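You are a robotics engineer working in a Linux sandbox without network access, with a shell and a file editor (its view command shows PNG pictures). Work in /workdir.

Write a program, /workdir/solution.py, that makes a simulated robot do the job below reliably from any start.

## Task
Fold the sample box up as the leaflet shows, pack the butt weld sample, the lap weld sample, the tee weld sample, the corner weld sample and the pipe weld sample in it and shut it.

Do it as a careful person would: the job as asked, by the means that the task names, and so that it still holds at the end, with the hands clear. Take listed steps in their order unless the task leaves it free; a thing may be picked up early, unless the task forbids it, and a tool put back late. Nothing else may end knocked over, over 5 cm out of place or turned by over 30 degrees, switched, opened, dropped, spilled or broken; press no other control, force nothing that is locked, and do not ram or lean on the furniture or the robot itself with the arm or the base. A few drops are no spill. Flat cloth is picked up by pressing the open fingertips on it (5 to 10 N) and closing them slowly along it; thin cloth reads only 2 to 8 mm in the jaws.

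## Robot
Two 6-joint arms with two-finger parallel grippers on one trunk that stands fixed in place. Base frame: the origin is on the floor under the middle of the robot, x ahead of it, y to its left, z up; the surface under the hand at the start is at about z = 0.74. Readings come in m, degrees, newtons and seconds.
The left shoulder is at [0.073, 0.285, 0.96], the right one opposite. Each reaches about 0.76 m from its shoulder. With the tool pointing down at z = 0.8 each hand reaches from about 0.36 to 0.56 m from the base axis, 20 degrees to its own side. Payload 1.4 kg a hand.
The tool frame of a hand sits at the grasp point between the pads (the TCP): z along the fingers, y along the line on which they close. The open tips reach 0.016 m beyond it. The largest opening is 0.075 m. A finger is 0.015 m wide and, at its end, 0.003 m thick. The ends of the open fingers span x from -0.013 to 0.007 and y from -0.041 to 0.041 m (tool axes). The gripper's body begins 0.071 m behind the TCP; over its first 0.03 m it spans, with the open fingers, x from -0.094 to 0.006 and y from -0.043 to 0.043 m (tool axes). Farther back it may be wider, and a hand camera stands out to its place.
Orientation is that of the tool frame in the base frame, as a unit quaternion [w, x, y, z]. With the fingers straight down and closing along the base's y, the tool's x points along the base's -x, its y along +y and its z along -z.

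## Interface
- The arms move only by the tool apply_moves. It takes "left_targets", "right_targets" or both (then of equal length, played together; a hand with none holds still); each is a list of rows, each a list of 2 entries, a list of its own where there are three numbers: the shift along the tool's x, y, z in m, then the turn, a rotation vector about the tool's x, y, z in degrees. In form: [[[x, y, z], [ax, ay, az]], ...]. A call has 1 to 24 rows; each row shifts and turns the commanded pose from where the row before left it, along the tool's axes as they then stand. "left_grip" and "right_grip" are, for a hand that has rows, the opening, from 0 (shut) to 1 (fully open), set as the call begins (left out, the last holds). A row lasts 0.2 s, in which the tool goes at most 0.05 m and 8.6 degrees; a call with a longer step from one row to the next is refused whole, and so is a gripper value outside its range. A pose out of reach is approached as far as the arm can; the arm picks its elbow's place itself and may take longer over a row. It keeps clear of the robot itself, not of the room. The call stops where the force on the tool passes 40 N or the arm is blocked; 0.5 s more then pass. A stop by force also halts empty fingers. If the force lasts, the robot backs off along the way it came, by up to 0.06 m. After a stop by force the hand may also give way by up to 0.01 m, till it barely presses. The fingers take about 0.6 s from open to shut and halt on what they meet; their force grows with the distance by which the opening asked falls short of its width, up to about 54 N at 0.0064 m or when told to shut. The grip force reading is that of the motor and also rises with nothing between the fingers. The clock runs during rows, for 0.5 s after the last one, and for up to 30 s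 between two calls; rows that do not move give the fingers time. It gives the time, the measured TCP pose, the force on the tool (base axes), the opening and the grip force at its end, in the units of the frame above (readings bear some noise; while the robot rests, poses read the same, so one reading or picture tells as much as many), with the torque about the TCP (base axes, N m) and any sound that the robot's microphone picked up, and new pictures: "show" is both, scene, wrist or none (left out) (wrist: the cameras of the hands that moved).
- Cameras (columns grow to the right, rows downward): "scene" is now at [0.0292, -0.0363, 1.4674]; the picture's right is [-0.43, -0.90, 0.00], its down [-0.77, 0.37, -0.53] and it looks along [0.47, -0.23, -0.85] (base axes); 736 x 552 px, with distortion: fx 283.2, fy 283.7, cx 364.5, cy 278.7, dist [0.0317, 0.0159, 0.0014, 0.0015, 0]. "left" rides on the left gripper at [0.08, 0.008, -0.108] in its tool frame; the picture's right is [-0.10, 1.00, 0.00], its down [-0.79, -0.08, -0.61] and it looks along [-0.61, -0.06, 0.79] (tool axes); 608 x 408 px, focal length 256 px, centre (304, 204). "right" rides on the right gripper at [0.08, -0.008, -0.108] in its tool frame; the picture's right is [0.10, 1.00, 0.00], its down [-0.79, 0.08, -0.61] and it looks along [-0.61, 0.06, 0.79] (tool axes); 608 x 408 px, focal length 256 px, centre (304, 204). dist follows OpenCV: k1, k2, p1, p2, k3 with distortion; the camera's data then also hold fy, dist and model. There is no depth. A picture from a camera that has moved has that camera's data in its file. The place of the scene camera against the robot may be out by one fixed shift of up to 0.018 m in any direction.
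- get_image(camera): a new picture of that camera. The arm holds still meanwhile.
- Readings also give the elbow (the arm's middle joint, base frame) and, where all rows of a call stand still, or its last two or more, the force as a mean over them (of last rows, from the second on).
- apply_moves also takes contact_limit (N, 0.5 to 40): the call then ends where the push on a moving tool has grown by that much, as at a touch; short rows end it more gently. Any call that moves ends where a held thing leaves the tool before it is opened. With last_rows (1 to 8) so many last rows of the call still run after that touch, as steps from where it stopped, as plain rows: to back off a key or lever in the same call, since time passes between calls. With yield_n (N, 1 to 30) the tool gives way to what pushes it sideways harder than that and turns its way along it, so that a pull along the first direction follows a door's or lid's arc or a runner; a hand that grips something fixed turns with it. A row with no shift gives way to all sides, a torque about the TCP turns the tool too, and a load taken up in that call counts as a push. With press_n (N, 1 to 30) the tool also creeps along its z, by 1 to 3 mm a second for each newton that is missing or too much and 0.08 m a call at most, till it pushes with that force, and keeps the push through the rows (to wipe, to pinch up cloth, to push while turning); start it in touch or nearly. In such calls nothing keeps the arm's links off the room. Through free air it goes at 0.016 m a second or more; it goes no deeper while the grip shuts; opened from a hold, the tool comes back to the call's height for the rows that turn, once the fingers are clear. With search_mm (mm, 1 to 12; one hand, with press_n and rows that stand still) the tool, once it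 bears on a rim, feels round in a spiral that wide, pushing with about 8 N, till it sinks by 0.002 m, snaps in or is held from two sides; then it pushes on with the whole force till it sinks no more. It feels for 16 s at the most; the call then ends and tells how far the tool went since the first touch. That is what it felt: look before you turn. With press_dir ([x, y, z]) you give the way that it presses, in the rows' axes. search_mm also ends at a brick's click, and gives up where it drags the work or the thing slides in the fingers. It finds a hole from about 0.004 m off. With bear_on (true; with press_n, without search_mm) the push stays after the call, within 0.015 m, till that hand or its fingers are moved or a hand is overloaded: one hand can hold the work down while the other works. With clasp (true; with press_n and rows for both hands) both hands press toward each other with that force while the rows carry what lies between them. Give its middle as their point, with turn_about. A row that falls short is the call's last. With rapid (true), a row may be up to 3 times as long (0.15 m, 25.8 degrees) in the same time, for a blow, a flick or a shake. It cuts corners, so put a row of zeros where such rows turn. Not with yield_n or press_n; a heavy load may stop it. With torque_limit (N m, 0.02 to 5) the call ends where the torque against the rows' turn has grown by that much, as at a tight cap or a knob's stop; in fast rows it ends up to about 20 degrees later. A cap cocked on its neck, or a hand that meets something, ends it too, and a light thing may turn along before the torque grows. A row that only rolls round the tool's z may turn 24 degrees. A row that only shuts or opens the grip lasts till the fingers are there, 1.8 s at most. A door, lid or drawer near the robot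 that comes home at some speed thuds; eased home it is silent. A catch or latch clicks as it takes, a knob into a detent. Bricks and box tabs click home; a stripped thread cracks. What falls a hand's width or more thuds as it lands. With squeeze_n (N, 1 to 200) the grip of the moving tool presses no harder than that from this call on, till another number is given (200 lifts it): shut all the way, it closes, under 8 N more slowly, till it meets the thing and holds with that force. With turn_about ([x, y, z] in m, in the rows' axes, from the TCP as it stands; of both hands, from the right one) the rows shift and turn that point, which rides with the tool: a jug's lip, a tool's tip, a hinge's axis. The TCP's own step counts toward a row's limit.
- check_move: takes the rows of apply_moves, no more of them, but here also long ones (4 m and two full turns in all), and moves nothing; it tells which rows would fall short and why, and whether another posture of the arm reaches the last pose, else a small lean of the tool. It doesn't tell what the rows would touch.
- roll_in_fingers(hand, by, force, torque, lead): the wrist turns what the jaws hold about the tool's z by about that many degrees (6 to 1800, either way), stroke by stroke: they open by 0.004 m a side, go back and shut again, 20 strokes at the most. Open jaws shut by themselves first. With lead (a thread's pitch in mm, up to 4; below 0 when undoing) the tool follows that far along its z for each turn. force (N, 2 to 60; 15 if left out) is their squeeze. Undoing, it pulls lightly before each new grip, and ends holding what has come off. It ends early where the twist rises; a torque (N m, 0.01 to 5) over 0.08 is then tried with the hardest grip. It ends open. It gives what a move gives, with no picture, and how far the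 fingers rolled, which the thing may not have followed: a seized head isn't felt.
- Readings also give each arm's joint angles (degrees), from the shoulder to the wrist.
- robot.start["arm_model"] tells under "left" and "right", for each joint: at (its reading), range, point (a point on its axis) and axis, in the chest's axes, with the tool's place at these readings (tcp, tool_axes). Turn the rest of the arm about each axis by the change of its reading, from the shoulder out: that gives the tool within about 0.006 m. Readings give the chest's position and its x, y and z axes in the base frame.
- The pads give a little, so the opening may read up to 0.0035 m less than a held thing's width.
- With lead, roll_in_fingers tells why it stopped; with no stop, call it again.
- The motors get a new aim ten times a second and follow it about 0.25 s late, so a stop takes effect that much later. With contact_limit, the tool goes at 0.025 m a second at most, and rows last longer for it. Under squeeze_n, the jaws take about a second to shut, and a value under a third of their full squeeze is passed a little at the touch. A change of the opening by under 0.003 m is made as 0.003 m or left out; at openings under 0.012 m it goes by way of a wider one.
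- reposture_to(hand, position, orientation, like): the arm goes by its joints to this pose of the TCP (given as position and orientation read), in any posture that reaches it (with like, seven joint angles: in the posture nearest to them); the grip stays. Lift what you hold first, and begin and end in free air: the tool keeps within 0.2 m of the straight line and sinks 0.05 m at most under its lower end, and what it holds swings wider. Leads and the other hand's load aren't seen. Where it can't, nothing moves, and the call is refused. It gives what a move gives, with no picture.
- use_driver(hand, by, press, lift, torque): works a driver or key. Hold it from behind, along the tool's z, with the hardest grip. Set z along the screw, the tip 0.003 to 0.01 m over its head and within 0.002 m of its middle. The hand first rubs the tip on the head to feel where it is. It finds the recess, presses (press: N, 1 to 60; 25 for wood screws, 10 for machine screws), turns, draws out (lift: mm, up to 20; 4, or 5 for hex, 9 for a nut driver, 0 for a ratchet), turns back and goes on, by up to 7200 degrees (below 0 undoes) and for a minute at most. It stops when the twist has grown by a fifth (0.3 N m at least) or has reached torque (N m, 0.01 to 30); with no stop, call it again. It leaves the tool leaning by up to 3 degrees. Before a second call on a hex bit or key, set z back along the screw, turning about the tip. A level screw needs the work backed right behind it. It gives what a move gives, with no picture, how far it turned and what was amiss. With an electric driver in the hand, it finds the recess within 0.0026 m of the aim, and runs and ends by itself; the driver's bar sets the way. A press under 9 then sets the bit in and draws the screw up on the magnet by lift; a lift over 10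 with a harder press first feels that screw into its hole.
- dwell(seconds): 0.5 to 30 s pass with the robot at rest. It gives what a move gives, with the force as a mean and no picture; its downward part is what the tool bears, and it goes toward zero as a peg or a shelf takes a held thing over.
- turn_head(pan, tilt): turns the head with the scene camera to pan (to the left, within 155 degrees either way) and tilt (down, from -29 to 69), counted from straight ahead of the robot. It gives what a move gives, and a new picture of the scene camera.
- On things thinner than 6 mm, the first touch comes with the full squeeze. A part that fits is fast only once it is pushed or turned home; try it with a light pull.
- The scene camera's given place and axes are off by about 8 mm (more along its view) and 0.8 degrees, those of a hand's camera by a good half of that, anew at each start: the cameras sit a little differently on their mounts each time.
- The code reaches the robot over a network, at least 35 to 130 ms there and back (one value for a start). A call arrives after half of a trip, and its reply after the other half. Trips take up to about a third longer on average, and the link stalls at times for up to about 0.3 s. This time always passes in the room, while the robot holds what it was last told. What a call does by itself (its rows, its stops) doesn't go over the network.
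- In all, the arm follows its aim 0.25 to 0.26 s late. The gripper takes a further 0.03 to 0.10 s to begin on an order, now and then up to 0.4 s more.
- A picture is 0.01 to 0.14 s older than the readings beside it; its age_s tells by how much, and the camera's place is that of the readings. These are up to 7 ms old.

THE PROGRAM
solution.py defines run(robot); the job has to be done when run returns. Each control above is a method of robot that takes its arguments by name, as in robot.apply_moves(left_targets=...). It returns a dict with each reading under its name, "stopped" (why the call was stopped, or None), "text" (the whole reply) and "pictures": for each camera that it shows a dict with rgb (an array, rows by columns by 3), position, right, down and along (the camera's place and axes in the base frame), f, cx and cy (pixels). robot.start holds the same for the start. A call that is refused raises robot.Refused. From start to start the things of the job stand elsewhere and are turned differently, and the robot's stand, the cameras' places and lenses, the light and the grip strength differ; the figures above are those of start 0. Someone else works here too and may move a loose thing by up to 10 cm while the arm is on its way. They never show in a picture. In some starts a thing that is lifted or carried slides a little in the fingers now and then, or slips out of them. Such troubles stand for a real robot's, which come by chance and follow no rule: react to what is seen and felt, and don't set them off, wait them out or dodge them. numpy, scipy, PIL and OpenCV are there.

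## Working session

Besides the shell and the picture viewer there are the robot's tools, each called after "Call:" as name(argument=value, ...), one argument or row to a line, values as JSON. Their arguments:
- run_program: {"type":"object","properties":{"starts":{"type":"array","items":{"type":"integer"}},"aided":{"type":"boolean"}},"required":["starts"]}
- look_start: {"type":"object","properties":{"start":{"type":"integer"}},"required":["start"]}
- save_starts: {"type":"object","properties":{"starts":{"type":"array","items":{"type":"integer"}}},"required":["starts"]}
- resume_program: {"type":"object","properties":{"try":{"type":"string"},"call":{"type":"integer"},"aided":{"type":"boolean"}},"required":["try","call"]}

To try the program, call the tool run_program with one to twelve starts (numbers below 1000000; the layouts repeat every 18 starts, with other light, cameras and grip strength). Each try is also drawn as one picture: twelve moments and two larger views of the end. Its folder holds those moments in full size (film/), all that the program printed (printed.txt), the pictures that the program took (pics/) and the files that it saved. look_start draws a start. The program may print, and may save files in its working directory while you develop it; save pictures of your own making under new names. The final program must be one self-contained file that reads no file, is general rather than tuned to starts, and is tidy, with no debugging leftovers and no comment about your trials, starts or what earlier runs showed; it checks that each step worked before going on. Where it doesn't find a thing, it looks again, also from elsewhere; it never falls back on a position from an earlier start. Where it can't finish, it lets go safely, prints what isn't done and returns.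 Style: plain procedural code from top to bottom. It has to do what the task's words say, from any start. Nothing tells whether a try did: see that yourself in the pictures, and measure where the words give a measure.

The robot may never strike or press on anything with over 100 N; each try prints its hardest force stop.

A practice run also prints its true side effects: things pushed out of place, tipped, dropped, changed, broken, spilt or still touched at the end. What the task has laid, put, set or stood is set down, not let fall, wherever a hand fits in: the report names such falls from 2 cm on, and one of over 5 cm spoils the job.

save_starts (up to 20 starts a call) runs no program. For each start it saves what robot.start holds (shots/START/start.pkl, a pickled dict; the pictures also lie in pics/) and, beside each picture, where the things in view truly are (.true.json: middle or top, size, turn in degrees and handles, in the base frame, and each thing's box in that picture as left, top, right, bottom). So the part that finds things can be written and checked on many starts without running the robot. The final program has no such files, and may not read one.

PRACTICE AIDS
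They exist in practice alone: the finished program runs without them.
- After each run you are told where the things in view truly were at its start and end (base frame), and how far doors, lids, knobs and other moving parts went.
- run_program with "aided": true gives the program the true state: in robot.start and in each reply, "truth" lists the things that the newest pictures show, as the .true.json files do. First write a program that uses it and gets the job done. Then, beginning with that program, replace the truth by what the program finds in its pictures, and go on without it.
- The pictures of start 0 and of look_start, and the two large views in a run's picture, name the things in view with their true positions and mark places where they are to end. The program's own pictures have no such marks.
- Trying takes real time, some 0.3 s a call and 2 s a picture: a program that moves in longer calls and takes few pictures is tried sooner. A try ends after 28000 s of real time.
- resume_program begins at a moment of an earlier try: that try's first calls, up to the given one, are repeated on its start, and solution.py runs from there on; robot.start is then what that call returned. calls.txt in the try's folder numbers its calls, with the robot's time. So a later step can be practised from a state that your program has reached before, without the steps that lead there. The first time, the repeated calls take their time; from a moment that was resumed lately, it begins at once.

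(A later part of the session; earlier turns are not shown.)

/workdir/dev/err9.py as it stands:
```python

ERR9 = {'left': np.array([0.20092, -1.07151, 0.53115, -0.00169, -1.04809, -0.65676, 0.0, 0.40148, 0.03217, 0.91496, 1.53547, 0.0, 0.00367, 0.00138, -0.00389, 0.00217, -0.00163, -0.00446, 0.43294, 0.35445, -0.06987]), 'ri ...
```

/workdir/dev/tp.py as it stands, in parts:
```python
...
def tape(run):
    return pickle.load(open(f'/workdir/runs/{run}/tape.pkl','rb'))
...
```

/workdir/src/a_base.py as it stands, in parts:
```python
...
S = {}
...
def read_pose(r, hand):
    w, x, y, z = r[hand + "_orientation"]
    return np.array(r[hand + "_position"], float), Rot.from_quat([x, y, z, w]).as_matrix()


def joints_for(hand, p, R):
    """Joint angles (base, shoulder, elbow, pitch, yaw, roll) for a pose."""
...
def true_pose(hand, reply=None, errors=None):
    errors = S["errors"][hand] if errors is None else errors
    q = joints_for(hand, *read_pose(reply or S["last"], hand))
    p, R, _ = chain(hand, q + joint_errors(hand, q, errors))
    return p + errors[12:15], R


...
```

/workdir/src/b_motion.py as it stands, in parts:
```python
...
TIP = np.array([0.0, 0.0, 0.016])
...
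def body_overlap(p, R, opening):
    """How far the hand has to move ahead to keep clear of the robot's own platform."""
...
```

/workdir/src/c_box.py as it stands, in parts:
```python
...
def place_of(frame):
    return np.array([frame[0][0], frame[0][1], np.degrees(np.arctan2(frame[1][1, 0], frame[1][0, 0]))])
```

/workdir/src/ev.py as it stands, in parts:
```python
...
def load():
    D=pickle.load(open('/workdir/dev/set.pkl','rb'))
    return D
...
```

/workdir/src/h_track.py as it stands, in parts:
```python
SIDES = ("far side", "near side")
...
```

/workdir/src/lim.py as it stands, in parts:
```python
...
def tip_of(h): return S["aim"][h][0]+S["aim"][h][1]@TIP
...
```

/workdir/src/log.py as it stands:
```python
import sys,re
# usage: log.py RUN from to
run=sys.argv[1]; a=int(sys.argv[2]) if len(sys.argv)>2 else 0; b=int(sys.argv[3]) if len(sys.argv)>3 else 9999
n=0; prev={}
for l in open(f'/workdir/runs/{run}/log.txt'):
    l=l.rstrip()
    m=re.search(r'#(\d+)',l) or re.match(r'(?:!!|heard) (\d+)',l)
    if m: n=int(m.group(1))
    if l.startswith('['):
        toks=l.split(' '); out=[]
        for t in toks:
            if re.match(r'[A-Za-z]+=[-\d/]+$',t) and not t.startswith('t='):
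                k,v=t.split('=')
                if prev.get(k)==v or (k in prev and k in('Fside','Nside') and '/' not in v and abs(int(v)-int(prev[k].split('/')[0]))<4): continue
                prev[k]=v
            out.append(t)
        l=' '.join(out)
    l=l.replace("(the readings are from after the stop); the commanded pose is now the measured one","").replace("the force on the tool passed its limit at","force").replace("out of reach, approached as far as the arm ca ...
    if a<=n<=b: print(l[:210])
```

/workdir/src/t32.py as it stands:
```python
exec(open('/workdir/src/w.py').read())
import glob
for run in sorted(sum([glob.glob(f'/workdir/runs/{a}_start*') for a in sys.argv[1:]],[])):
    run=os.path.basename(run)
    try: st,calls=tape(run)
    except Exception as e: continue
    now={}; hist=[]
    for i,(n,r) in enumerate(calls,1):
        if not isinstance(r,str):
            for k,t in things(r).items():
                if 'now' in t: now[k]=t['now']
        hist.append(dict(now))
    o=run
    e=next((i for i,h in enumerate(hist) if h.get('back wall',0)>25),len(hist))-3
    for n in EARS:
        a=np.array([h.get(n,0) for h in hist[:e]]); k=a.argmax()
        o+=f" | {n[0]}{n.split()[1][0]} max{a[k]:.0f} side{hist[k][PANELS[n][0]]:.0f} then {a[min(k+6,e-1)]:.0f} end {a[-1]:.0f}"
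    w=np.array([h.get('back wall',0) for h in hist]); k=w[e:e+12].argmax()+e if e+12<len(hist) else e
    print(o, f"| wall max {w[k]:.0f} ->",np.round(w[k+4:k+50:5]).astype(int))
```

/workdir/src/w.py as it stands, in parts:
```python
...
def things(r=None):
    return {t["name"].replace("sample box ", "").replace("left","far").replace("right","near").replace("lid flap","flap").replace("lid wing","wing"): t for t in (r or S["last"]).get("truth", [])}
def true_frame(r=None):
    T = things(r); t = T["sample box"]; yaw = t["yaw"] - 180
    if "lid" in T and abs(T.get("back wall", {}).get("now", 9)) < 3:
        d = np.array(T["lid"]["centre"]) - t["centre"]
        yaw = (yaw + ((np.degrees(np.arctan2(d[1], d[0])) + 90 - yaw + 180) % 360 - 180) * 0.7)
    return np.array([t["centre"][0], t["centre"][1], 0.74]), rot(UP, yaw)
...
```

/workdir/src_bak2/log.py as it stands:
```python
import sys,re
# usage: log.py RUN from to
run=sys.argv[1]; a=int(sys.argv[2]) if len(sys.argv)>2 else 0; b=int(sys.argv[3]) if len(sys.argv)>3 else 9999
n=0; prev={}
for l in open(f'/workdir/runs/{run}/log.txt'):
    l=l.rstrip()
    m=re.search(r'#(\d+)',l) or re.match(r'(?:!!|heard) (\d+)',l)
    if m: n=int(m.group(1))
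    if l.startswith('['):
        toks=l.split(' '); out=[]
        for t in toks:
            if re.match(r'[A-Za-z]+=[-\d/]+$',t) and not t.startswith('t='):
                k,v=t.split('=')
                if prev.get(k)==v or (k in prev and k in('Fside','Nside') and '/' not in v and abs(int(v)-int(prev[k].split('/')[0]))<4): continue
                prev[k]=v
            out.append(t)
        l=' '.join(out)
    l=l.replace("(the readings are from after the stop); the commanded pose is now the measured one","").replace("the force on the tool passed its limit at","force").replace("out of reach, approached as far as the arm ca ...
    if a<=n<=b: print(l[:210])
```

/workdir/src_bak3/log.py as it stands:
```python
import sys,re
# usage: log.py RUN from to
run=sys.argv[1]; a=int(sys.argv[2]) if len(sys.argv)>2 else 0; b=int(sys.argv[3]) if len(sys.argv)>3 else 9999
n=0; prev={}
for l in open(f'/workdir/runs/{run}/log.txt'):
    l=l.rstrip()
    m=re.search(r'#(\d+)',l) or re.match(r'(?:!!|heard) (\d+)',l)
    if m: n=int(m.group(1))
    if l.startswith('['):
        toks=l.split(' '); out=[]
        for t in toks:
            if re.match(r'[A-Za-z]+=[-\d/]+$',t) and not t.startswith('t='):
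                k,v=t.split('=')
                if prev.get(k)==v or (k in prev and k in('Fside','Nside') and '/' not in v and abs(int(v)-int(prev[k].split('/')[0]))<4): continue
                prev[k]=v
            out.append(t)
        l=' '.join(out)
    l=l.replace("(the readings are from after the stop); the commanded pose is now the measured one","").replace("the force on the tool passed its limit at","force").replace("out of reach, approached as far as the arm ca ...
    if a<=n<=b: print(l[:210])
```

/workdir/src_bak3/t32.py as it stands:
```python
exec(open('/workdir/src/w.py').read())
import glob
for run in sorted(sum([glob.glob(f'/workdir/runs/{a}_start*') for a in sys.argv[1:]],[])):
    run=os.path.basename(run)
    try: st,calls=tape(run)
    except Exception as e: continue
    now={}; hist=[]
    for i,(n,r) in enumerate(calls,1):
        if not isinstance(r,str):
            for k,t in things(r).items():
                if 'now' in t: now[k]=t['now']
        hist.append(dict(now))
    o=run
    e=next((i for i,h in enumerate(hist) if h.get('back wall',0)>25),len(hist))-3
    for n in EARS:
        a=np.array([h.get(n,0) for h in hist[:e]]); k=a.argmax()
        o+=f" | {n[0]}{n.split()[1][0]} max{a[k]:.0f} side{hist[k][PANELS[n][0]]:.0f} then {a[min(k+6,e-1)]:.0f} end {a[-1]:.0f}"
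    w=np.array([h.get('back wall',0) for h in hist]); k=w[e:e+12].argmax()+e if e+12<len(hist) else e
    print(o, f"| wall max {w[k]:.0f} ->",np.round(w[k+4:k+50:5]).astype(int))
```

```bash
cd /workdir/src; python3 log.py 066_start37 | cut -c1-170 | head -50; echo; python3 log.py 066_start48 | cut -c1-200 | tail -42
```

```text
[cal] #30 t=105 box=(288,197,-9.6) err=(-2,4,0.4)
  samples edge -0.426 lap(336,-245,0,y102,q0.99)~6 tee(563,-224,8,y54,q0.83)~8 corner(267,-302,0,y6,q0.80)~5 pipe(473,-151,0,y0,q0.79)~6 butt(597,-309,5,y78,q0.78)~10
  pick #41 pipe(479,-148,0,y0,q0.87)~9 {'heading': 20.0, 'tilt': 20.0, 'width': 0.033}
  down #46 [ 0.492 -0.171  0.74 ] 20 20
[l ok 303/0.82] #58 t=172 box=(301,146,-1.7) err=(-2,5,0.3)
  dragged to [0.303 0.14  0.   ]
[l ok 296/0.76] #59 t=174 box=(300,146,-1.3) err=(-3,5,0.7) Fside=2
[l ok 332/0.86] #66 t=190 box=(301,146,-1.4) err=(-3,5,0.6) Fside=4/1
[l ok 296/0.76] #67 t=192 box=(303,145,-1.3) err=(-1,4,0.7)
[l ok 334/0.86] #74 t=207 box=(302,146,-1.4) err=(-2,5,0.6) Fside=17
[l ok 307/0.79] #75 t=210 box=(303,145,-1.5) err=(-1,4,0.5)
[l ok 265/0.73] #82 t=225 box=(292,144,-0.8) err=(-2,5,1.2) Fside=31
[l ok 242/0.66] #83 t=228 box=(292,142,-0.9) err=(-2,3,1.1)
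[l ok 246/0.69] #95 t=256 box=(356,145,0.7) err=(-2,5,0.7) Fside=81/85 Ffe=0/-7 Fbe=0/-7
[l ok 212/0.60] #96 t=258 box=(356,144,0.2) err=(-2,4,0.2) Fside=85
[l ok 213/0.79] #97 t=261 box=(358,145,0.2) err=(-0,5,0.2) Nside=7/1
[l ok 241/0.74] #104 t=275 box=(356,145,0.0) err=(0,5,0.0) Nside=5/0
[l ok 215/0.78] #105 t=278 box=(356,145,0.0) err=(-0,5,0.0)
[l ok 238/0.74] #112 t=292 box=(355,144,-0.3) err=(0,5,0.7) Nside=4/0
[l ok 214/0.77] #113 t=295 box=(355,144,-0.2) err=(-0,5,0.8) Nside=5/0
[l ok 239/0.74] #120 t=309 box=(353,144,-0.0) err=(-0,5,-0.0) Nside=4/0
[l ok 210/0.76] #121 t=311 box=(352,144,-0.1) err=(-1,5,-0.1) Nside=5/0
[l ok 238/0.74] #128 t=326 box=(352,144,-0.4) err=(0,5,0.6) Nside=6/0
[l ok 210/0.76] #129 t=329 box=(352,144,-0.3) err=(0,5,0.7) Nside=5/0
[l ok 238/0.75] #136 t=343 box=(350,144,-0.2) err=(-0,5,0.8) Nside=4/0
[l ok 210/0.75] #137 t=345 box=(349,144,-0.3) err=(-1,5,0.7) Nside=5/0
[l ok 242/0.76] #144 t=360 box=(358,143,-0.5) err=(0,6,0.5) Nside=8/0
[l ok 213/0.78] #145 t=362 box=(359,144,-0.3) err=(1,7,0.7) Nside=5/0
[l ok 234/0.73] #152 t=376 box=(355,142,-0.4) err=(-0,5,0.6) Nside=7/0
[l ok 214/0.76] #153 t=378 box=(354,142,-0.2) err=(-1,5,0.8) Nside=5/0
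[l ok 231/0.73] #160 t=392 box=(353,143,-0.5) err=(0,6,0.5) Nside=7/0
[l ok 212/0.75] #161 t=395 box=(353,142,-0.5) err=(-0,5,0.5) Nside=6/0
[l ok 234/0.74] #168 t=409 box=(351,143,-0.4) err=(0,6,0.6) Nside=8/0
[l ok 209/0.74] #169 t=411 box=(351,142,-0.5) err=(-0,5,0.5) Nside=6/0
[l ok 235/0.73] #176 t=426 box=(350,142,-0.8) err=(0,5,0.2) Nside=8/0
[l ok 211/0.75] #177 t=428 box=(350,142,-0.7) err=(0,5,0.3) Nside=7/0
[l ok 244/0.75] #184 t=443 box=(348,142,-0.7) err=(-1,5,0.3)
[l ok 208/0.74] #185 t=445 box=(348,142,-0.7) err=(-1,5,0.3) Nside=5/0
[l ok 236/0.73] #192 t=459 box=(347,141,-0.7) err=(0,5,0.3) Nside=6/0
[l ok 210/0.74] #193 t=462 box=(347,141,-0.5) err=(-0,5,0.5)
[l ok 237/0.75] #200 t=476 box=(348,141,-0.7) err=(0,6,0.3)
[l ok 208/0.74] #201 t=478 box=(348,140,-0.7) err=(-0,5,0.3)
[l ok 243/0.75] #208 t=492 box=(346,140,-0.6) err=(1,5,0.4) Nside=5/0
[l ok 255/0.70] #218 t=513 box=(359,146,0.3) err=(-3,5,0.3)
  dragged to [0.361 0.145 0.   ]
[l ok 214/0.79] #219 t=516 box=(361,146,0.1) err=(-1,5,0.1) Nside=7/0
[l ok 241/0.76] #226 t=531 box=(360,146,0.0) err=(0,5,0.0) Nside=6/0
[l ok 217/0.77] #227 t=533 box=(359,146,0.1) err=(-1,5,0.1)
[l ok 239/0.75] #234 t=547 box=(356,146,0.3) err=(0,5,0.3)
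Stopped: could not fold the near side.

  down #57 [ 0.519 -0.174  0.74 ] 378 20
[l ok 300/0.83] #69 t=201 box=(305,140,-0.9) err=(11,0,-0.9)
  dragged to [0.303 0.14  0.   ]
[l ok 291/0.80] #70 t=204 box=(306,140,-0.7) err=(12,0,-0.7) Fside=3/0
[l ok 301/0.80] #77 t=219 box=(302,139,-0.3) err=(11,-0,-0.3) Fside=-12/23
[l ok 289/0.80] #78 t=222 box=(303,139,-0.5) err=(12,-0,-0.5) Fside=23
[l ok 269/0.75] #85 t=237 box=(292,138,-0.1) err=(12,-0,-0.1) Fside=38
[l ok 247/0.68] #86 t=240 box=(291,136,-0.4) err=(11,-2,-0.4)
!! 92 stopped in row 1 (left hand): the held thing left the tool []
[l ok 271/0.72] #100 t=272 box=(352,145,1.3) err=(10,-1,0.3) Fside=83 Ffe=0/-7 Fbe=0/-7
[l ok 256/0.69] #101 t=275 box=(353,145,0.5) err=(11,-1,-0.5)
[l ok 264/0.78] #102 t=278 box=(355,144,0.6) err=(13,-2,-0.4) Nside=5/1
[l ok 294/0.80] #109 t=293 box=(365,139,0.3) err=(13,-1,-0.7) Nside=15/8
[l ok 264/0.82] #110 t=295 box=(365,140,0.4) err=(13,-0,-0.6) Nside=14/8
[l ok 283/0.76] #117 t=311 box=(366,136,-0.5) err=(12,-1,-0.5) Nside=31
[l ok 253/0.79] #118 t=314 box=(366,137,-0.4) err=(12,-0,-0.4)
[l ok 267/0.70] #127 t=332 box=(340,114,-0.7) err=(13,-1,-0.7) Nside=67
[r ok 159/0.60] #129 t=341 box=(339,115,-0.5) err=(12,-0,-0.8)
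[r ok 126/0.55] #138 t=362 box=(337,132,-0.6) err=(14,-4,-0.8) Nside=82
[l ok 220/0.63] #142 t=374 box=(334,134,-0.6) err=(11,-2,-0.8)
[l ok 87/0.31] #150 t=400 box=(360,142,-6.0) err=(6,-1,0.3) Fside=88/84 Fbe=15/79
fold the far back ear: the fingers missed the card
[l ok 204/0.71] #165 t=428 box=(367,141,-7.0) err=(13,-2,-0.7) Fside=84 Fbe=78
[l ok 259/0.70] #175 t=450 box=(334,137,-0.5) err=(11,-0,-0.5)
  dragged to [0.335 0.135 0.   ]
[l ok 255/0.69] #179 t=461 box=(335,138,-0.5) err=(12,1,-0.7)
[l ok 278/0.63] #187 t=483 box=(336,137,-0.4) err=(13,-0,-0.6) Nbe=84/88
[l ok 184/0.71] #196 t=507 box=(335,137,-0.0) err=(12,-1,-0.2) Ffe=84 Nside=85/83
[l ok 241/0.58] #205 t=532 box=(334,136,0.0) err=(12,-2,-0.4) Nside=87/83 Nfe=88/84
[l ok 111/0.48] #218 t=567 box=(349,135,-0.7) err=(11,-2,-0.7) frontW=40 Nside=85/81 Nfe=88/83 Nbe=84/87
heard 238 click, click
[l ok 139/0.44] #247 t=622 box=(343,134,-0.5) err=(9,-3,-0.5) frontW=89 top=80 innerW=100 Fside=86/89 Ffe=84/90 Nside=85/91 Nfe=88
!! 250 stopped in row 6 (left hand): force 45 N  []
!! 252 stopped in row 1 (left hand): force 53 N  []
!! 260 stopped in row 18 (left hand): force 42 N  []
!! 262 stopped in row 1 (left hand): force 42 N  []
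[r ok 275/0.66] #269 t=664 box=(357,121,-7.8) err=(14,-2,-0.8) backW=9 Ffe=89 Nside=89 Nfe=89
[r ok 274/0.66] #280 t=692 box=(354,125,-8.0) err=(15,-2,-1.0) backW=11
[r ok 269/0.64] #291 t=721 box=(352,127,-8.1) err=(14,-2,-1.1) backW=13
[r ok 265/0.63] #302 t=750 box=(356,127,-7.9) err=(14,-2,-0.9) top=80/77
Stopped: could not raise the back wall.
Not done: folding the box, packing the samples, shutting the box (0 samples are in).
```

```bash
cd /workdir/src; python3 t32.py 066 | cut -c1-250; grep -h "ear in" ../runs/066_*/log.txt | cut -c1-60; for r in ../runs/066_start*; do echo "$(basename $r): $(grep -v '^\[\|^  \|^heard' $r/log.txt | cut -c1-90 | tr '\n' '|')"; done
```

```text
066_start36 | fb max139 side88 then 81 end 80 | nb max151 side87 then 88 end 87 | ff max145 side86 then 84 end 90 | nf max145 side86 then 84 end 90 | wall max 65 -> [26 26 25 25 23 24 24 16 16 18]
066_start37 | fb max0 side2 then 0 end -7 | nb max1 side-0 then 1 end 1 | ff max-0 side-0 then -0 end -7 | nf max1 side1 then 1 end 1 | wall max 0 -> []
066_start38 | fb max142 side88 then 83 end 82 | nb max152 side86 then 88 end 87 | ff max145 side86 then 84 end 90 | nf max145 side86 then 84 end 90 | wall max 65 -> [27 27 22 27 27 25 25 18 18 20]
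066_start39 | fb max145 side87 then 84 end 84 | nb max152 side87 then 88 end 87 | ff max145 side86 then 84 end 90 | nf max145 side87 then 84 end 90 | wall max 65 -> [27 27 27 28 28 28 26 26 18 20]
066_start40 | fb max144 side88 then 84 end 83 | nb max152 side87 then 88 end 87 | ff max146 side86 then 84 end 90 | nf max144 side86 then 84 end 90 | wall max 66 -> [27 27 28 28 26 27 27 27 20 21]
066_start41 | fb max138 side89 then 80 end 80 | nb max152 side87 then 88 end 87 | ff max145 side86 then 84 end 90 | nf max145 side86 then 84 end 90 | wall max 64 -> [26 26 26 26 26 25 25 25 19 21]
066_start43 | fb max145 side87 then 84 end 84 | nb max152 side86 then 88 end 87 | ff max146 side87 then 84 end 90 | nf max145 side86 then 84 end 90 | wall max 65 -> [27 27 27 28 28 26 26 26 20 22]
066_start45 | fb max143 side87 then 83 end 83 | nb max152 side87 then 88 end 87 | ff max146 side88 then 84 end 90 | nf max146 side87 then 85 end 90 | wall max 66 -> [27 27 27 27 27 25 25 25 18 20]
066_start46 | fb max143 side88 then 83 end 83 | nb max152 side86 then 88 end 87 | ff max145 side86 then 84 end 90 | nf max145 side86 then 84 end 90 | wall max 66 -> [27 27 27 27 27 24 24 24 17 20]
066_start47 | fb max144 side88 then 84 end 83 | nb max152 side87 then 88 end 87 | ff max145 side86 then 84 end 90 | nf max145 side86 then 84 end 90 | wall max 66 -> [27 27 27 27 27 27 25 25 18 20]
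066_start48 | fb max136 side89 then 79 end 79 | nb max152 side87 then 88 end 87 | ff max145 side86 then 84 end 90 | nf max145 side86 then 84 end 90 | wall max 38 -> [14 11 11 13 13 15 15 20 15 16]
066_start53 | fb max140 side89 then 81 end 81 | nb max152 side87 then 88 end 87 | ff max144 side86 then 83 end 90 | nf max145 side86 then 84 end 90 | wall max 65 -> [26 26 26 26 28 25 25 25 20 22]
066_start36: fold the far side: the fingers missed the card|!! 122 stopped in row 1 (left hand): the held thing left the tool; the commanded pose is n|!! 326 None ["right hand out of reach, approached as far as the arm can: row 4 (row 4: the|pack a sample: a pose was out of reach|!! 389 stopped in row 5 (right hand): the arm was blocked (hand on something outside); the|pack a sample: stopped in row 5 (right hand): the arm was blocked (hand on something outsi|The box is folded, packed and shut.|
066_start37: Stopped: could not fold the near side.|Not done: folding the box, packing the samples, shutting the box (0 samples are in).|
066_start38: !! 312 stopped in row 5 (right hand): the arm was blocked (hand on something outside); the|pack a sample: stopped in row 5 (right hand): the arm was blocked (hand on something outsi|!! 328 stopped in row 5 (right hand): the arm was blocked (hand on something outside); the|pack a sample: stopped in row 5 (right hand): the arm was blocked (hand on something outsi|The box is folded, packed and shut.|
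066_start39: !! 318 stopped in row 2 (right hand): the force on the tool passed its limit at 40 N (the |The box is folded, packed and shut.|
066_start40: The box is folded, packed and shut.|
066_start41: !! 72 stopped in row 7 (left hand): the force on the tool passed its limit at 40 N (the re|fold the far side: the fingers missed the card|fold the far front ear: the fingers missed the card|The box is folded, packed and shut.|
066_start43: !! 82 stopped in row 2 (left hand): the force on the tool passed its limit at 40 N (the re|fold the far side: the fingers missed the card|The box is folded, packed and shut.|
066_start45: !! 79 stopped in row 2 (left hand): the force on the tool passed its limit at 40 N (the re|The box is folded, packed and shut.|
066_start46: The box is folded, packed and shut.|
066_start47: !! 44 stopped in row 2 (right hand): the force on the tool passed its limit at 40 N (the r|!! 111 stopped in row 2 (left hand): the held thing left the tool; the commanded pose is n|The box is folded, packed and shut.|
066_start48: !! 92 stopped in row 1 (left hand): the held thing left the tool; the commanded pose is no|fold the far back ear: the fingers missed the card|!! 250 stopped in row 6 (left hand): the force on the tool passed its limit at 45 N (the r|!! 252 stopped in row 1 (left hand): the force on the tool passed its limit at 53 N (the r|!! 260 stopped in row 18 (left hand): the force on the tool passed its limit at 42 N (the |!! 262 stopped in row 1 (left hand): the force on the tool passed its limit at 42 N (the r|Stopped: could not raise the back wall.|Not done: folding the box, packing the samples, shutting the box (0 samples are in).|
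066_start53: fold the near back ear: the fingers missed the card|The box is folded, packed and shut.|
```

```bash
cd /workdir/src; cat t13.py; python3 t13.py 066_start48 142 150 lr "far back ear" "far side" | cut -c1-220; python3 t13.py 066_start37 97 104 l "near side" | cut -c1-220;  python3 t13.py 066_start48 102 109 l "near side" | cut -c1-220; python3 t13.py 066_start48 247 266 l "back wall" "near side" | cut -c1-220
```

```text
exec(open('/workdir/src/w.py').read())
run=sys.argv[1]; S.update(pickle.load(open(f'/workdir/runs/{run}/cal.pkl','rb')))
st,calls=tape(run); hands=[h for h in HANDS if h[0] in sys.argv[4]]
for i in range(int(sys.argv[2]),int(sys.argv[3])+1):
    r=calls[i-1][1]; T=things(r)
    if 'sample box' in T: fr=true_frame(r)
    if 'left_width' not in r: continue
    o=f"{i} t{r['time_s']:.1f} box {1000*fr[0][0]:.0f},{1000*fr[0][1]:.0f},{(place_of(fr)[2]):.1f}"+''.join(f" {n[:6]}={T[n]['now']:.0f}" for n in sys.argv[5:] if n in T)
    for h in hands:
        p,R=true_pose(h,r); tip=p+R@TIP
        o+=f" | {h[0]} inbox {np.round(1000*fr[1].T@(tip-fr[0]),0)} F{np.round(r[h+'_wrist_force'],0)} w{1000*r[h+'_width']:.0f}"
    print(o)
142 t373.7 box 323,136,0.2 far si=84 | l inbox [ 12.  46. 147.] F[-1.  1. -1.] w34 | r inbox [   7. -260.    4.] F[-2. -0. 21.] w75
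143 t379.4 box 323,136,0.2 far ba=-7 far si=84 | l inbox [ 101. -116.   84.] F[-2.  1.  0.] w52 | r inbox [   7. -259.    4.] F[-2. -1. 19.] w75
144 t381.1 box 323,136,0.2 far ba=-7 far si=84 | l inbox [ 101. -116.   27.] F[1. 0. 0.] w52 | r inbox [   7. -259.    4.] F[-2. -1. 21.] w75
145 t383.2 box 323,136,0.2 far ba=16 far si=88 | l inbox [  91. -116.   22.] F[ 2. -0.  1.] w3 | r inbox [   7. -259.    4.] F[-1. -2. 20.] w75
146 t389.2 box 354,143,-6.3 far ba=135 far si=89 | l inbox [ 73. -43.  23.] F[ 4. -3. -0.] w4 | r inbox [   6. -264.    4.] F[-3.  1. 16.] w75
147 t393.9 box 355,143,-6.8 far ba=136 far si=89 | l inbox [ 73. -42.  24.] F[ 2. -1. -1.] w4 | r inbox [   7. -264.    4.] F[-2. -0. 18.] w75
148 t397.1 box 354,143,-6.3 far ba=82 far si=87 | l inbox [ 60. -78.  24.] F[ 5. -1.  2.] w2 | r inbox [   6. -264.    4.] F[-3. -0. 20.] w75
149 t398.8 box 354,143,-6.3 far ba=81 far si=86 | l inbox [ 36. -73.  23.] F[ 0. -1. -0.] w22 | r inbox [   6. -264.    4.] F[-1.  0. 19.] w75
150 t400.2 box 354,143,-6.3 far ba=79 far si=84 | l inbox [ 43. -76.  92.] F[ 0.  1. -1.] w22 | r inbox [   6. -264.    4.] F[-2.  1. 19.] w75
97 t261.3 box 358,140,0.0 near s=1 | l inbox [-116.    6.   85.] F[ 2.  0. -0.] w75
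98 t264.0 box 358,140,0.0 near s=1 | l inbox [-117.    9.    8.] F[-0.  0.  1.] w75
99 t265.8 box 358,140,0.0 near s=1 | l inbox [-117.   10.    4.] F[-4. -1. 12.] w75
100 t267.3 box 358,140,0.0 near s=1 | l inbox [-118.    9.    4.] F[-6. -3. 21.] w74
101 t269.2 box 356,140,0.0 near s=-0 | l inbox [-111.    6.    4.] F[ 0. -1.  3.] w50
102 t271.2 box 354,140,0.0 near s=0 | l inbox [-89.   7.  11.] F[-1. -1. 12.] w16
103 t272.8 box 356,140,0.0 near s=0 | l inbox [-107.    6.   37.] F[-1.  1.  1.] w75
104 t275.4 box 356,140,0.0 near s=0 | l inbox [-112.    8.  122.] F[ 1. -0. -0.] w75
102 t278.0 box 342,146,1.0 near s=1 | l inbox [-105.    4.   84.] F[ 1. -1. -1.] w75
103 t280.8 box 342,146,1.0 near s=1 | l inbox [-102.    9.    7.] F[-0. -1.  2.] w75
104 t282.6 box 342,146,1.0 near s=1 | l inbox [-103.   10.    3.] F[-4. -1. 13.] w75
105 t284.3 box 342,146,1.0 near s=1 | l inbox [-104.    9.    3.] F[-3. -0. 22.] w75
106 t286.1 box 340,146,2.0 near s=1 | l inbox [-99.  10.   3.] F[-1.  2.  7.] w65
107 t288.2 box 342,145,2.0 near s=8 | l inbox [-84.   8.  21.] F[-0.  2. 18.] w42
108 t289.8 box 345,144,1.0 near s=8 | l inbox [-96.   6.  35.] F[-1.  1.  2.] w75
109 t292.7 box 352,140,1.0 near s=8 | l inbox [-113.    6.  120.] F[ 1. -0. -0.] w75
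247 t622.3 box 334,137,0.0 back w=0 near s=91 | l inbox [ 11.  66. 103.] F[-0.  0. -1.] w38
248 t623.6 box 334,137,0.0 back w=0 near s=91 | l inbox [ 11.  66. 103.] F[-0.  0.  0.] w38
249 t627.2 box 334,137,0.0 back w=0 near s=91 | l inbox [-83.  53.  82.] F[ 1. -1. -0.] w38
250 t629.0 box 368,97,1.0 back w=0 near s=91 | l inbox [-98.  40.  55.] F[-3.  1.  5.] w38
251 t629.9 box 368,97,1.0 back w=0 near s=91 | l inbox [-97.  41.  55.] F[-2.  2.  5.] w38
252 t631.0 box 360,99,3.0 back w=-0 near s=91 | l inbox [-91.  45.  42.] F[ 1. -0. -1.] w38
253 t631.8 box 360,99,3.0 back w=-0 near s=91 | l inbox [-92.  46.  47.] F[-1. -0. -0.] w38
254 t632.7 box 357,101,3.0 back w=-0 near s=91 | l inbox [-96.  48.  37.] F[ 0. -1.  2.] w38
255 t634.7 box 338,99,1.0 back w=-1 near s=92 | l inbox [-80.  47.  36.] F[0. 1. 8.] w2
256 t635.8 box 331,109,1.0 back w=-0 near s=92 | l inbox [-80.  47.  35.] F[ 1. -1.  0.] w2
257 t637.1 box 331,109,1.0 back w=-0 near s=92 | l inbox [-80.  47.  35.] F[ 1. -2.  0.] w2
258 t641.3 box 329,64,0.0 back w=38 near s=91 | l inbox [-81.  20. 110.] F[-0.  3.  9.] w2
259 t645.9 box 329,64,0.0 back w=38 near s=91 | l inbox [-81.  20. 110.] F[-0.  3.  8.] w2
260 t650.1 box 319,114,3.0 back w=14 near s=91 | l inbox [-79.  59.  41.] F[-2. -0.  0.] w2
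261 t650.9 box 319,114,3.0 back w=14 near s=91 | l inbox [-79.  60.  41.] F[-1. -0.  2.] w2
262 t652.1 box 319,111,2.0 back w=14 near s=92 | l inbox [-79.  53.  37.] F[0. 1. 0.] w2
263 t653.0 box 318,112,2.0 back w=14 near s=92 | l inbox [-78.  54.  37.] F[-0. -1.  0.] w2
264 t653.8 box 318,112,2.0 back w=14 near s=92 | l inbox [-79.  54.  36.] F[-4.  4. 27.] w2
265 t655.5 box 316,124,-1.0 back w=10 near s=91 | l inbox [-80.  40.  24.] F[1. 0. 1.] w15
266 t657.3 box 316,127,1.0 back w=10 near s=91 | l inbox [-78.  39.  24.] F[-0.  0.  6.] w2
```

```bash
cd /workdir/src; cat > t43.py <<'EOF'
exec(open('/workdir/src/w.py').read())
import glob
for run in sorted(sum([glob.glob(f'/workdir/runs/{a}_start*') for a in sys.argv[1:]],[])):
    run=os.path.basename(run)
    try: st,calls=tape(run); S.update(pickle.load(open(f'/workdir/runs/{run}/cal.pkl','rb')))
    except Exception as e: continue
    now={}; done=set(); frs=[]
    for i,(n,r) in enumerate(calls,1):
        if isinstance(r,str): continue
        T=things(r)
        if 'sample box' in T: fr=true_frame(r)
        frs.append(place_of(fr))
        now.update({k:t['now'] for k,t in T.items() if 'now' in t})
        for nm in ('far back ear','far front ear'):
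          if n=='dwell' and now.get(nm,0)>110 and nm not in done:
            done.add(nm)
            p,R=true_pose('left',r); tip=1000*fr[1].T@(p+R@TIP-fr[0]); X=fr[1].T@R
            print(run,nm[4],i,f"{now[nm]:.0f} tip{np.round(tip)} X{np.round(X[:,0],2)} Z{np.round(X[:,2],2)} F{r['left_wrist_force']} T{r['left_torque']} q{r['left_joint angles']} moved{np.round((frs[-1]-frs[-3])*[1000,1000,1])}")
EOF
python3 t43.py 066 | cut -c5-
```

```text
start36 b 178 139 tip[ 57. -38.  27.] X[-0.57  0.82 -0.01] Z[-0.01 -0.02 -1.  ] F[1.9, -0.8, 0.3] T[-0.08, -0.07, 1.16] q[31.4, 50.7, 0.0, 77.6, 52.6, 86.7, -28.4] moved[22.  5. -4.]
start36 f 196 145 tip[61. 34. 30.] X[-0.57 -0.82  0.05] Z[-0.07 -0.02 -1.  ] F[-0.9, -1.9, -1.3] T[0.02, 0.05, -0.02] q[12.8, 45.0, 0.0, 88.4, 51.3, 86.4, 64.0] moved[ 0.  0. -0.]
start38 b 115 142 tip[ 63. -41.  28.] X[-0.54  0.84 -0.  ] Z[-0.03 -0.02 -1.  ] F[1.4, -1.0, -1.1] T[-0.02, 0.0, 1.0] q[30.6, 50.3, 0.0, 78.3, 53.8, 87.8, -28.3] moved[15.  4. -3.]
start38 f 132 145 tip[66. 30. 29.] X[-0.57 -0.82  0.04] Z[-0.06 -0.01 -1.  ] F[1.5, -1.3, -1.1] T[0.02, 0.02, -0.08] q[12.0, 44.1, 0.0, 90.2, 50.9, 88.2, 65.8] moved[0. 0. 0.]
start39 b 143 145 tip[ 62. -46.  29.] X[-0.5   0.86  0.01] Z[-0.04 -0.01 -1.  ] F[1.1, -0.2, -1.9] T[0.04, -0.02, 0.86] q[32.0, 49.6, 0.0, 78.9, 52.6, 89.5, -35.1] moved[10.  2. -2.]
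start39 f 161 145 tip[61. 23. 31.] X[-0.57 -0.82  0.05] Z[-0.06 -0.01 -1.  ] F[1.0, -2.7, -1.8] T[0.04, 0.04, -0.06] q[13.5, 40.8, 0.0, 95.6, 46.6, 89.7, 61.5] moved[0. 0. 0.]
start40 b 138 144 tip[ 60. -40.  27.] X[-0.52  0.85 -0.  ] Z[-0.02 -0.02 -1.  ] F[1.5, -1.1, -0.1] T[-0.01, 0.0, 0.84] q[30.8, 49.2, 0.0, 80.2, 51.0, 87.0, -31.1] moved[17.  3. -4.]
start40 f 156 146 tip[62. 30. 29.] X[-0.56 -0.83  0.05] Z[-0.06 -0.01 -1.  ] F[1.7, -1.4, -1.1] T[0.13, 0.03, -0.13] q[11.9, 42.8, 0.0, 92.5, 47.8, 86.7, 63.9] moved[ 0.  0. -0.]
start41 b 190 138 tip[ 51. -39.  25.] X[-0.6   0.8  -0.02] Z[ 0.   -0.03 -1.  ] F[2.2, -0.2, -0.9] T[-0.06, -0.11, 1.22] q[32.6, 51.1, 0.0, 76.8, 49.7, 89.6, -30.5] moved[28.  5. -6.]
start41 f 237 145 tip[55. 35. 31.] X[-0.56 -0.83  0.05] Z[-0.05 -0.02 -1.  ] F[1.6, -2.7, -2.3] T[0.08, 0.06, -0.13] q[14.3, 39.9, 0.0, 97.0, 44.5, 88.9, 66.2] moved[0. 0. 0.]
start43 b 194 145 tip[ 56. -33.  29.] X[-0.52  0.86  0.01] Z[-0.05 -0.01 -1.  ] F[0.0, 0.5, -0.4] T[-0.04, -0.04, 1.03] q[31.1, 49.5, 0.0, 79.3, 51.6, 85.2, -27.7] moved[ 7.  0. -2.]
start43 f 212 146 tip[57. 37. 30.] X[-0.55 -0.83  0.04] Z[-0.06 -0.01 -1.  ] F[2.0, -1.2, -0.9] T[0.09, 0.08, -0.05] q[12.6, 40.1, 0.0, 96.9, 44.8, 86.1, 69.3] moved[-1.  0.  0.]
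start45 b 137 143 tip[ 70. -39.  27.] X[-0.53  0.85  0.01] Z[-0.03 -0.01 -1.  ] F[0.6, 0.1, 0.2] T[-0.05, -0.03, 1.02] q[33.1, 50.7, 0.0, 77.8, 53.5, 89.6, -30.4] moved[13.  3. -3.]
start45 f 155 146 tip[72. 29. 32.] X[-0.56 -0.83  0.04] Z[-0.05 -0.01 -1.  ] F[1.3, -0.6, -0.9] T[-0.04, 0.02, -0.05] q[14.6, 43.1, 0.0, 91.0, 49.3, 89.7, 64.6] moved[0. 0. 0.]
start46 b 140 143 tip[ 60. -33.  28.] X[-0.53  0.85 -0.01] Z[-0.03 -0.03 -1.  ] F[0.7, -0.8, 0.6] T[-0.04, -0.02, 1.0] q[32.1, 48.4, 0.0, 80.9, 49.5, 86.3, -27.9] moved[12.  1. -3.]
start46 f 158 145 tip[59. 37. 29.] X[-0.56 -0.83  0.05] Z[-0.06 -0.02 -1.  ] F[0.1, -2.2, -1.8] T[0.03, 0.06, -0.11] q[13.4, 40.8, 0.0, 95.6, 45.0, 86.8, 67.6] moved[ 0. -1. -0.]
start47 b 167 144 tip[ 65. -35.  27.] X[-0.52  0.85  0.01] Z[-0.03 -0.01 -1.  ] F[0.9, -0.3, 0.3] T[-0.04, 0.0, 0.92] q[33.0, 47.2, 0.0, 83.6, 48.1, 88.0, -28.4] moved[14.  4. -3.]
start47 f 184 145 tip[66. 33. 28.] X[-0.56 -0.83  0.05] Z[-0.06 -0.02 -1.  ] F[1.5, -0.9, -1.4] T[0.09, 0.05, -0.08] q[13.6, 39.9, 0.0, 97.8, 43.4, 87.3, 66.6] moved[0. 0. 0.]
start48 b 147 136 tip[ 73. -42.  24.] X[-0.6   0.8  -0.02] Z[ 0.01 -0.02 -1.  ] F[1.9, -0.6, -1.3] T[-0.11, -0.13, 1.17] q[32.6, 52.1, 0.0, 76.4, 55.5, 93.0, -26.6] moved[32.  7. -7.]
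start48 f 193 145 tip[80. 32. 30.] X[-0.56 -0.82  0.04] Z[-0.06 -0.01 -1.  ] F[1.8, -1.9, -2.1] T[0.13, 0.08, -0.13] q[14.3, 41.0, 0.0, 96.5, 51.1, 92.3, 70.3] moved[ 0.  0. -0.]
start53 b 151 140 tip[ 67. -37.  28.] X[-0.57  0.82 -0.03] Z[ 0.01 -0.03 -1.  ] F[2.0, 0.1, -1.4] T[-0.01, -0.05, 1.1] q[31.3, 49.6, 0.0, 79.6, 51.3, 87.1, -27.8] moved[24.  5. -5.]
start53 f 196 144 tip[70. 36. 29.] X[-0.57 -0.82  0.04] Z[-0.06 -0.01 -1.  ] F[1.8, -2.1, -2.4] T[0.14, 0.0, -0.26] q[13.1, 40.3, 0.0, 97.4, 46.9, 87.0, 68.2] moved[0. 0. 0.]
```

```bash
cd /workdir/src; cat > t44.py <<'EOF'
exec(open('/workdir/src/w.py').read())
import glob
for run in sorted(sum([glob.glob(f'/workdir/runs/{a}_start*') for a in sys.argv[1:]],[])):
    run=os.path.basename(run)
    try: st,calls=tape(run); S.update(pickle.load(open(f'/workdir/runs/{run}/cal.pkl','rb')))
    except Exception as e: continue
    now={}; H=[]; o=run[1:3]+'_'+run[9:]; cnt=0
    for i,(n,r) in enumerate(calls,1):
        if isinstance(r,str): H.append(None); continue
        T=things(r)
        if 'sample box' in T: fr=true_frame(r)
        now.update({k:t['now'] for k,t in T.items() if 'now' in t})
        H.append((r,fr,dict(now)))
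        if now.get('far back ear',0)>30: break
    for i in range(30,len(H)-4):
        if not (H[i] and H[i+1] and 'left_width' in H[i][0] and 'left_width' in H[i+1][0]): continue
        r,fr,a=H[i]; r2=H[i+1][0]
        if r['left_width']>0.072 and r2['left_width']<0.072 and tip_of.__call__ and (true_pose('left',r)[0][2]<0.775) and r['left_wrist_force'][2]>8:
            p,R=true_pose('left',r); tip=1000*fr[1].T@(p+R@TIP-fr[0]); m=np.sign(tip[0]); nm=SIDES[int(m<0)]
            Z=fr[1].T@R[:,2]; p2,R2=true_pose('left',r2); Z2=fr[1].T@R2[:,2]
            cnt+=1
            if a[nm]<12 and cnt<9: o+=f" |{nm[0]}{a[nm]:.0f} t{np.degrees(m*Z[0]):.1f}>{np.degrees(m*Z2[0]):.1f} F{r2['left_wrist_force'][2]:.0f} w{1000*r2['left_width']:.0f},{1000*H[i+2][0]['left_width']:.0f}>{H[i+4][2][nm]:.0f}"
    print(o)
EOF
python3 t44.py 061 062 063 066
```

```text
61_0 |f0 t-2.4>-2.1 F18 w70,54>15 |n1 t-1.5>-1.3 F7 w58,49>20
61_1 |f0 t-2.7>-2.0 F17 w71,17>13 |n1 t-0.1>-1.0 F7 w63,44>5 |n5 t-0.7>-0.6 F6 w56,47>26
61_11 |f0 t-2.4>-2.3 F16 w70,52>9 |f9 t-2.4>-1.6 F16 w65,52>23 |n1 t-0.5>-0.3 F3 w53,46>18
61_14 |f0 t-2.4>-1.7 F17 w68,46>1 |f1 t-2.4>-2.3 F17 w68,41>5 |f5 t-2.5>-2.2 F17 w68,37>5 |f5 t-2.3>-2.4 F16 w68,49>21 |n1 t-1.1>-1.4 F8 w64,47>15
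61_15 |f0 t-2.4>-2.4 F18 w69,53>12 |n1 t-0.9>-0.5 F6 w54,15>13
61_2 |f0 t-2.2>-2.1 F17 w68,51>14 |n1 t-1.3>-0.8 F8 w57,31>15
61_3 |f0 t-2.5>-1.8 F17 w67,46>4 |f4 t-2.3>-2.3 F1 w66,61>13 |n1 t-1.1>-0.1 F14 w50,0>10 |n10 t-1.1>-0.3 F6 w53,47>29
61_4 |f0 t-2.6>-2.2 F16 w72,42>4 |f0 t-3.0>-0.5 F18 w50,10>4 |f4 t-2.3>-1.7 F17 w68,41>6 |f6 t-2.2>-1.9 F18 w69,46>23 |n1 t-1.3>-0.7 F7 w51,20>9 |n9 t-1.4>-1.0 F6 w53,46>29
61_5 |f0 t-2.5>-1.9 F17 w70,56>10 |f10 t-2.3>-1.5 F3 w65,58>23 |n1 t-1.0>-0.7 F9 w54,48>21
61_6 |f0 t-2.0>-1.9 F17 w68,42>3 |f3 t-2.1>-1.9 F18 w68,12>8 |f8 t-2.2>-2.2 F18 w69,57>24 |f5 t-3.0>-0.9 F17 w52,0>14 |n1 t-1.2>-0.3 F2 w56,31>13
61_7 |f0 t-2.4>-1.7 F17 w66,40>1 |f1 t-2.5>-2.2 F18 w69,52>11 |f11 t-2.2>-1.9 F18 w68,53>25 |n1 t0.5>-0.6 F9 w63,46>5 |n5 t-0.4>-0.4 F5 w52,14>4 |n4 t-0.9>-0.2 F7 w53,0>7 |n7 t-0.7>-0.3 F6 w52,46>27
61_8 |f0 t-2.3>-2.1 F17 w69,54>23 |n1 t0.7>-0.7 F8 w60,32>6 |n6 t0.7>-0.9 F11 w57,33>7 |n7 t-0.2>-0.6 F12 w55,49>25
62_0 |f0 t-2.4>-1.9 F17 w70,15>14 |n1 t-1.6>-1.5 F9 w59,46>18
62_1 |f0 t-2.7>-2.0 F16 w71,41>8 |f8 t-2.5>-2.3 F16 w69,49>24 |n1 t-0.9>-0.6 F5 w56,46>20
62_10 |f0 t-2.2>-1.8 F16 w68,44>15 |n1 t-1.2>-1.5 F8 w64,55>24
62_13 |f0 t-2.1>-2.0 F18 w71,46>5 |f5 t-2.2>-2.1 F18 w68,56>25 |n1 t-1.4>-0.8 F6 w56,31>14
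62_14 |f0 t-2.5>-1.8 F17 w69,48>5 |f5 t-2.4>-2.4 F17 w68,45>24 |f2 t-1.9>-0.7 F17 w54,13>11 |f11 t-2.3>-2.3 F17 w68,54>26 |n0 t-1.1>-0.4 F5 w52,45>14
62_15 |f0 t-2.3>-2.3 F18 w69,51>7 |f7 t-2.3>-2.2 F18 w69,50>29 |n1 t-1.0>-1.0 F9 w59,36>12 |n12 t-1.1>-0.4 F8 w52,46>31
62_2 |f0 t-2.5>-2.0 F18 w68,46>9 |f9 t-2.4>-2.0 F19 w67,49>29 |n1 t-1.4>-0.7 F8 w56,26>9 |n9 t-1.4>-0.9 F8 w55,48>28
62_27 |f0 t-2.3>-2.2 F18 w69,42>7 |f7 t-2.3>-2.0 F17 w68,48>28 |n1 t-1.6>-0.9 F11 w56,30>12
62_35 |f0 t-2.1>-1.7 F17 w70,41>8 |f8 t-2.2>-1.7 F17 w70,50>28 |n1 t-1.2>-0.9 F8 w53,0>11 |n11 t-1.3>-1.2 F8 w54,46>30
62_4 |f0 t-2.4>-2.2 F17 w69,46>8 |f8 t-2.1>-1.2 F17 w57,47>25 |n1 t-0.6>-0.5 F8 w52,45>19
62_6 |f0 t-1.8>-1.9 F17 w68,50>6 |f6 t-1.8>-2.1 F17 w67,49>24 |n1 t-1.3>-1.3 F8 w65,30>11 |n11 t-1.3>-0.3 F7 w55,48>30
62_8 |f0 t-2.4>-2.1 F16 w70,42>13 |n1 t-0.4>-1.1 F9 w62,48>10 |n10 t-0.8>-0.5 F7 w52,47>30
63_0 |f0 t-2.3>-2.3 F6 w72,66>22 |n1 t-1.4>-1.3 F9 w60,0>17
63_10 |f0 t-2.1>-1.8 F16 w69,47>14 |n1 t-1.3>-1.6 F10 w64,48>24
63_13 |f0 t-2.6>-1.9 F18 w72,51>3 |f3 t-2.2>-2.2 F17 w67,45>9 |f9 t-2.3>-2.1 F18 w69,56>29 |n1 t-1.4>-0.6 F9 w56,20>13
63_15 |f0 t-2.4>-2.3 F18 w70,52>8 |f8 t-2.6>-2.4 F16 w70,51>30 |n1 t-0.9>-0.6 F10 w56,30>13
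63_19 |f0 t-2.7>-1.8 F17 w72,34>4 |f4 t-2.4>-2.2 F17 w70,41>5 |f5 t-2.4>-2.2 F17 w70,56>25 |n1 t-0.1>-0.2 F6 w50,22>1 |n1 t-1.1>-0.6 F6 w54,48>19
63_2 |f0 t-2.4>-1.9 F18 w68,48>4 |f4 t-2.4>-2.4 F6 w69,64>21 |n1 t-1.2>-0.3 F9 w54,18>13
63_21 |f0 t-2.6>-2.3 F18 w70,49>5 |f5 t-2.4>-2.1 F19 w68,49>16 |n1 t-0.9>-0.2 F16 w51,12>11 |n11 t-0.9>-0.3 F5 w53,46>31
63_23 |f0 t-2.4>-1.7 F17 w68,54>16 |n1 t0.0>-0.1 F6 w52,49>19
63_25 |f0 t-2.2>-1.9 F17 w70,45>4 |f4 t-2.4>-2.3 F16 w69,47>18 |n1 t-1.2>-0.6 F8 w57,32>14
63_29 |f0 t-2.5>-1.8 F15 w68,18>4 |f4 t-2.3>-2.2 F16 w68,47>14 |n1 t-0.9>-0.3 F5 w51,11>10 |n10 t-1.3>-0.7 F4 w54,47>29
63_35 |f0 t-2.2>-1.7 F17 w70,52>9 |f9 t-2.1>-1.4 F17 w69,56>28 |n1 t-1.2>-0.4 F6 w44,8>0 |n0 t-1.4>-1.1 F5 w51,21>1 |n1 t-1.3>-1.0 F6 w51,45>18
63_8 |f0 t-2.4>-1.9 F16 w70,58>23 |n1 t-0.5>-0.3 F7 w51,47>18
66_36 |f0 t-2.6>-2.1 F17 w70,50>4 |f4 t-2.5>-1.8 F17 w70,14>7 |f6 t-2.1>38.9 F18 w56,74>28 |n1 t-1.3>-0.5 F8 w50,48>19
66_37 |f0 t-2.7>-1.9 F17 w70,38>1 |f1 t-2.5>-2.2 F16 w69,54>15 |n1 t2.3>0.3 F3 w50,16>0 |n0 t1.9>0.3 F4 w48,14>0 |n0 t1.6>0.3 F2 w48,15>0 |n0 t2.1>0.3 F5 w50,0>0
66_38 |f0 t-2.2>-2.3 F18 w69,51>17 |n1 t-1.5>-1.6 F7 w65,50>23
66_39 |f0 t-2.4>-2.2 F17 w68,48>5 |f5 t-2.4>-2.1 F17 w66,49>20 |n1 t-1.0>-0.9 F8 w61,35>4 |n4 t-1.2>-0.2 F10 w52,47>26
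66_40 |f0 t-2.3>-1.4 F14 w64,45>4 |f4 t-2.0>-2.0 F16 w68,54>24 |n1 t-1.3>-0.8 F7 w52,45>18
66_41 |f0 t-2.3>-1.9 F18 w68,50>11 |f11 t-2.1>-1.7 F17 w65,50>20 |f5 t-3.5>-0.7 F14 w50,17>11 |f11 t-2.3>-1.4 F15 w60,48>25 |n1 t-1.6>-0.8 F7 w57,25>15
66_43 |f0 t-2.3>-2.1 F17 w67,34>6 |f6 t-2.2>-2.1 F17 w68,54>25 |f4 t-3.5>-0.8 F19 w50,46>14 |n1 t-1.3>-0.4 F6 w54,28>10
66_45 |f0 t-2.4>-2.0 F17 w70,46>7 |f7 t-2.5>-2.0 F18 w70,50>28 |n1 t-1.3>-1.7 F10 w64,49>11 |n11 t-1.4>-0.4 F9 w56,47>30
66_46 |f0 t-2.1>-1.7 F17 w67,48>4 |f4 t-2.3>-2.0 F18 w69,48>9 |f9 t-2.0>-1.6 F17 w69,55>30 |n1 t-1.4>-0.6 F6 w51,48>21
66_47 |f0 t-2.4>-1.9 F16 w69,51>9 |f9 t-2.3>-2.1 F17 w69,50>27 |n1 t0.3>-0.2 F8 w51,22>5 |n5 t-0.8>-0.9 F7 w54,48>26
66_48 |f0 t-1.9>-2.4 F18 w68,54>23 |n1 t-1.5>-1.5 F7 w65,42>8 |n8 t-1.3>-0.4 F7 w53,48>28
66_53 |f0 t-2.1>-1.8 F16 w69,45>0 |f0 t-2.1>-1.7 F18 w70,53>6 |f6 t-2.1>-1.9 F17 w68,52>27 |n1 t-1.3>-1.9 F8 w63,46>10 |n10 t-1.5>-1.2 F10 w52,47>29
```

```bash
cd /workdir/src; cat > t45.py <<'EOF'
exec(open('/workdir/src/w.py').read())
for run,a in (('066_start37',97),('066_start48',102)):
    st,calls=tape(run); S.update(pickle.load(open(f'/workdir/runs/{run}/cal.pkl','rb')))
    print(run,np.round(S['errors']['left'],3))
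    for i in range(a,a+6):
        r=calls[i-1][1]; p,R=true_pose('left',r); q=joints_for('left',*read_pose(r,'left'))
        print(i,np.round(1000*(p+R@TIP)),'Z',np.round(np.degrees(R[:,2][:2]),1),'q',np.round(q,1),'F',r['left_wrist_force'],'T',r['left_torque'],r['left_width'], 'ov',round(1000*body_overlap(*read_pose(r,'left'),r['left_width'])))
EOF
python3 t45.py; cd ../dev; python3 tp.py 066_start37 97l 104l
```

```text
066_start37 [ 0.326 -1.326  2.102  2.331  1.026 -0.008  0.     0.481 -0.024  1.241  1.365 -0.     0.017 -0.002 -0.    -0.006 -0.005  0.003  0.295 -0.361 -0.028]
97 [242. 146. 825.] Z [1.  0.1] q [-50.7   7.  130.4  39.3  -0.1  39.3] F [1.9, 0.0, -0.2] T [0.01, 0.04, -0.02] 0.0749 ov 0
98 [241. 149. 748.] Z [0.4 0.7] q [-50.4  21.  136.8  19.7  -0.2  39.9] F [-0.1, 0.5, 0.7] T [-0.01, 0.01, -0.02] 0.0749 ov 0
99 [241. 150. 744.] Z [0.5 0.7] q [-50.5  21.9 137.   18.5  -0.1  39.9] F [-3.5, -1.1, 12.3] T [-0.02, -0.38, -0.05] 0.0746 ov 0
100 [240. 149. 744.] Z [-2.3  0.9] q [-49.1  23.1 134.9  21.4  -2.1  40.9] F [-6.5, -3.3, 21.0] T [-0.06, -0.73, -0.14] 0.0742 ov 0
101 [245. 146. 744.] Z [-0.3  0. ] q [-49.3  22.4 135.7  19.3  -1.2  40.8] F [0.3, -0.6, 2.6] T [0.03, -0.03, 0.01] 0.0502 ov 0
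102 [265. 147. 751.] Z [-36.3 -16.3] q [-24.6  48.4 102.5  59.3 -32.6  67.7] F [-0.9, -0.8, 11.9] T [0.02, 0.04, -0.01] 0.0165 ov 0
066_start48 [ 0.872 -1.5    1.62  -5.519 -3.651  1.371  0.     0.53  -0.088  0.76   1.367  0.    -0.004 -0.002  0.002  0.001 -0.002  0.003 -0.117  0.396 -0.17 ]
102 [237. 148. 824.] Z [1.5 0.6] q [-48.8   9.5 129.2  46.6   5.3  40.7] F [1.0, -1.0, -0.8] T [0.01, 0.03, -0.02] 0.075 ov 0
103 [240. 153. 747.] Z [1.8 1.6] q [-48.4  23.4 135.1  27.3   6.2  41. ] F [-0.1, -0.6, 1.5] T [-0.03, -0.02, 0.02] 0.075 ov 0
104 [239. 154. 743.] Z [1.9 2.1] q [-48.6  24.4 135.2  26.4   6.6  40.8] F [-3.5, -0.9, 12.8] T [-0.14, -0.42, -0.07] 0.0748 ov 0
105 [238. 154. 743.] Z [1.4 2.1] q [-48.6  24.6 135.   26.9   6.2  40.8] F [-2.9, -0.4, 22.5] T [-0.13, -0.54, -0.12] 0.0748 ov 0
106 [241. 152. 743.] Z [1.5 1.6] q [-48.1  24.6 134.7  26.7   6.   40.9] F [-1.2, 1.5, 7.4] T [-0.03, -0.38, -0.09] 0.0648 ov 0
107 [258. 150. 761.] Z [-36.6 -16.5] q [-23.7  50.   98.1  71.6 -27.4  65.7] F [-0.1, 1.5, 18.4] T [0.04, -0.16, -0.01] 0.042 ov 0
```

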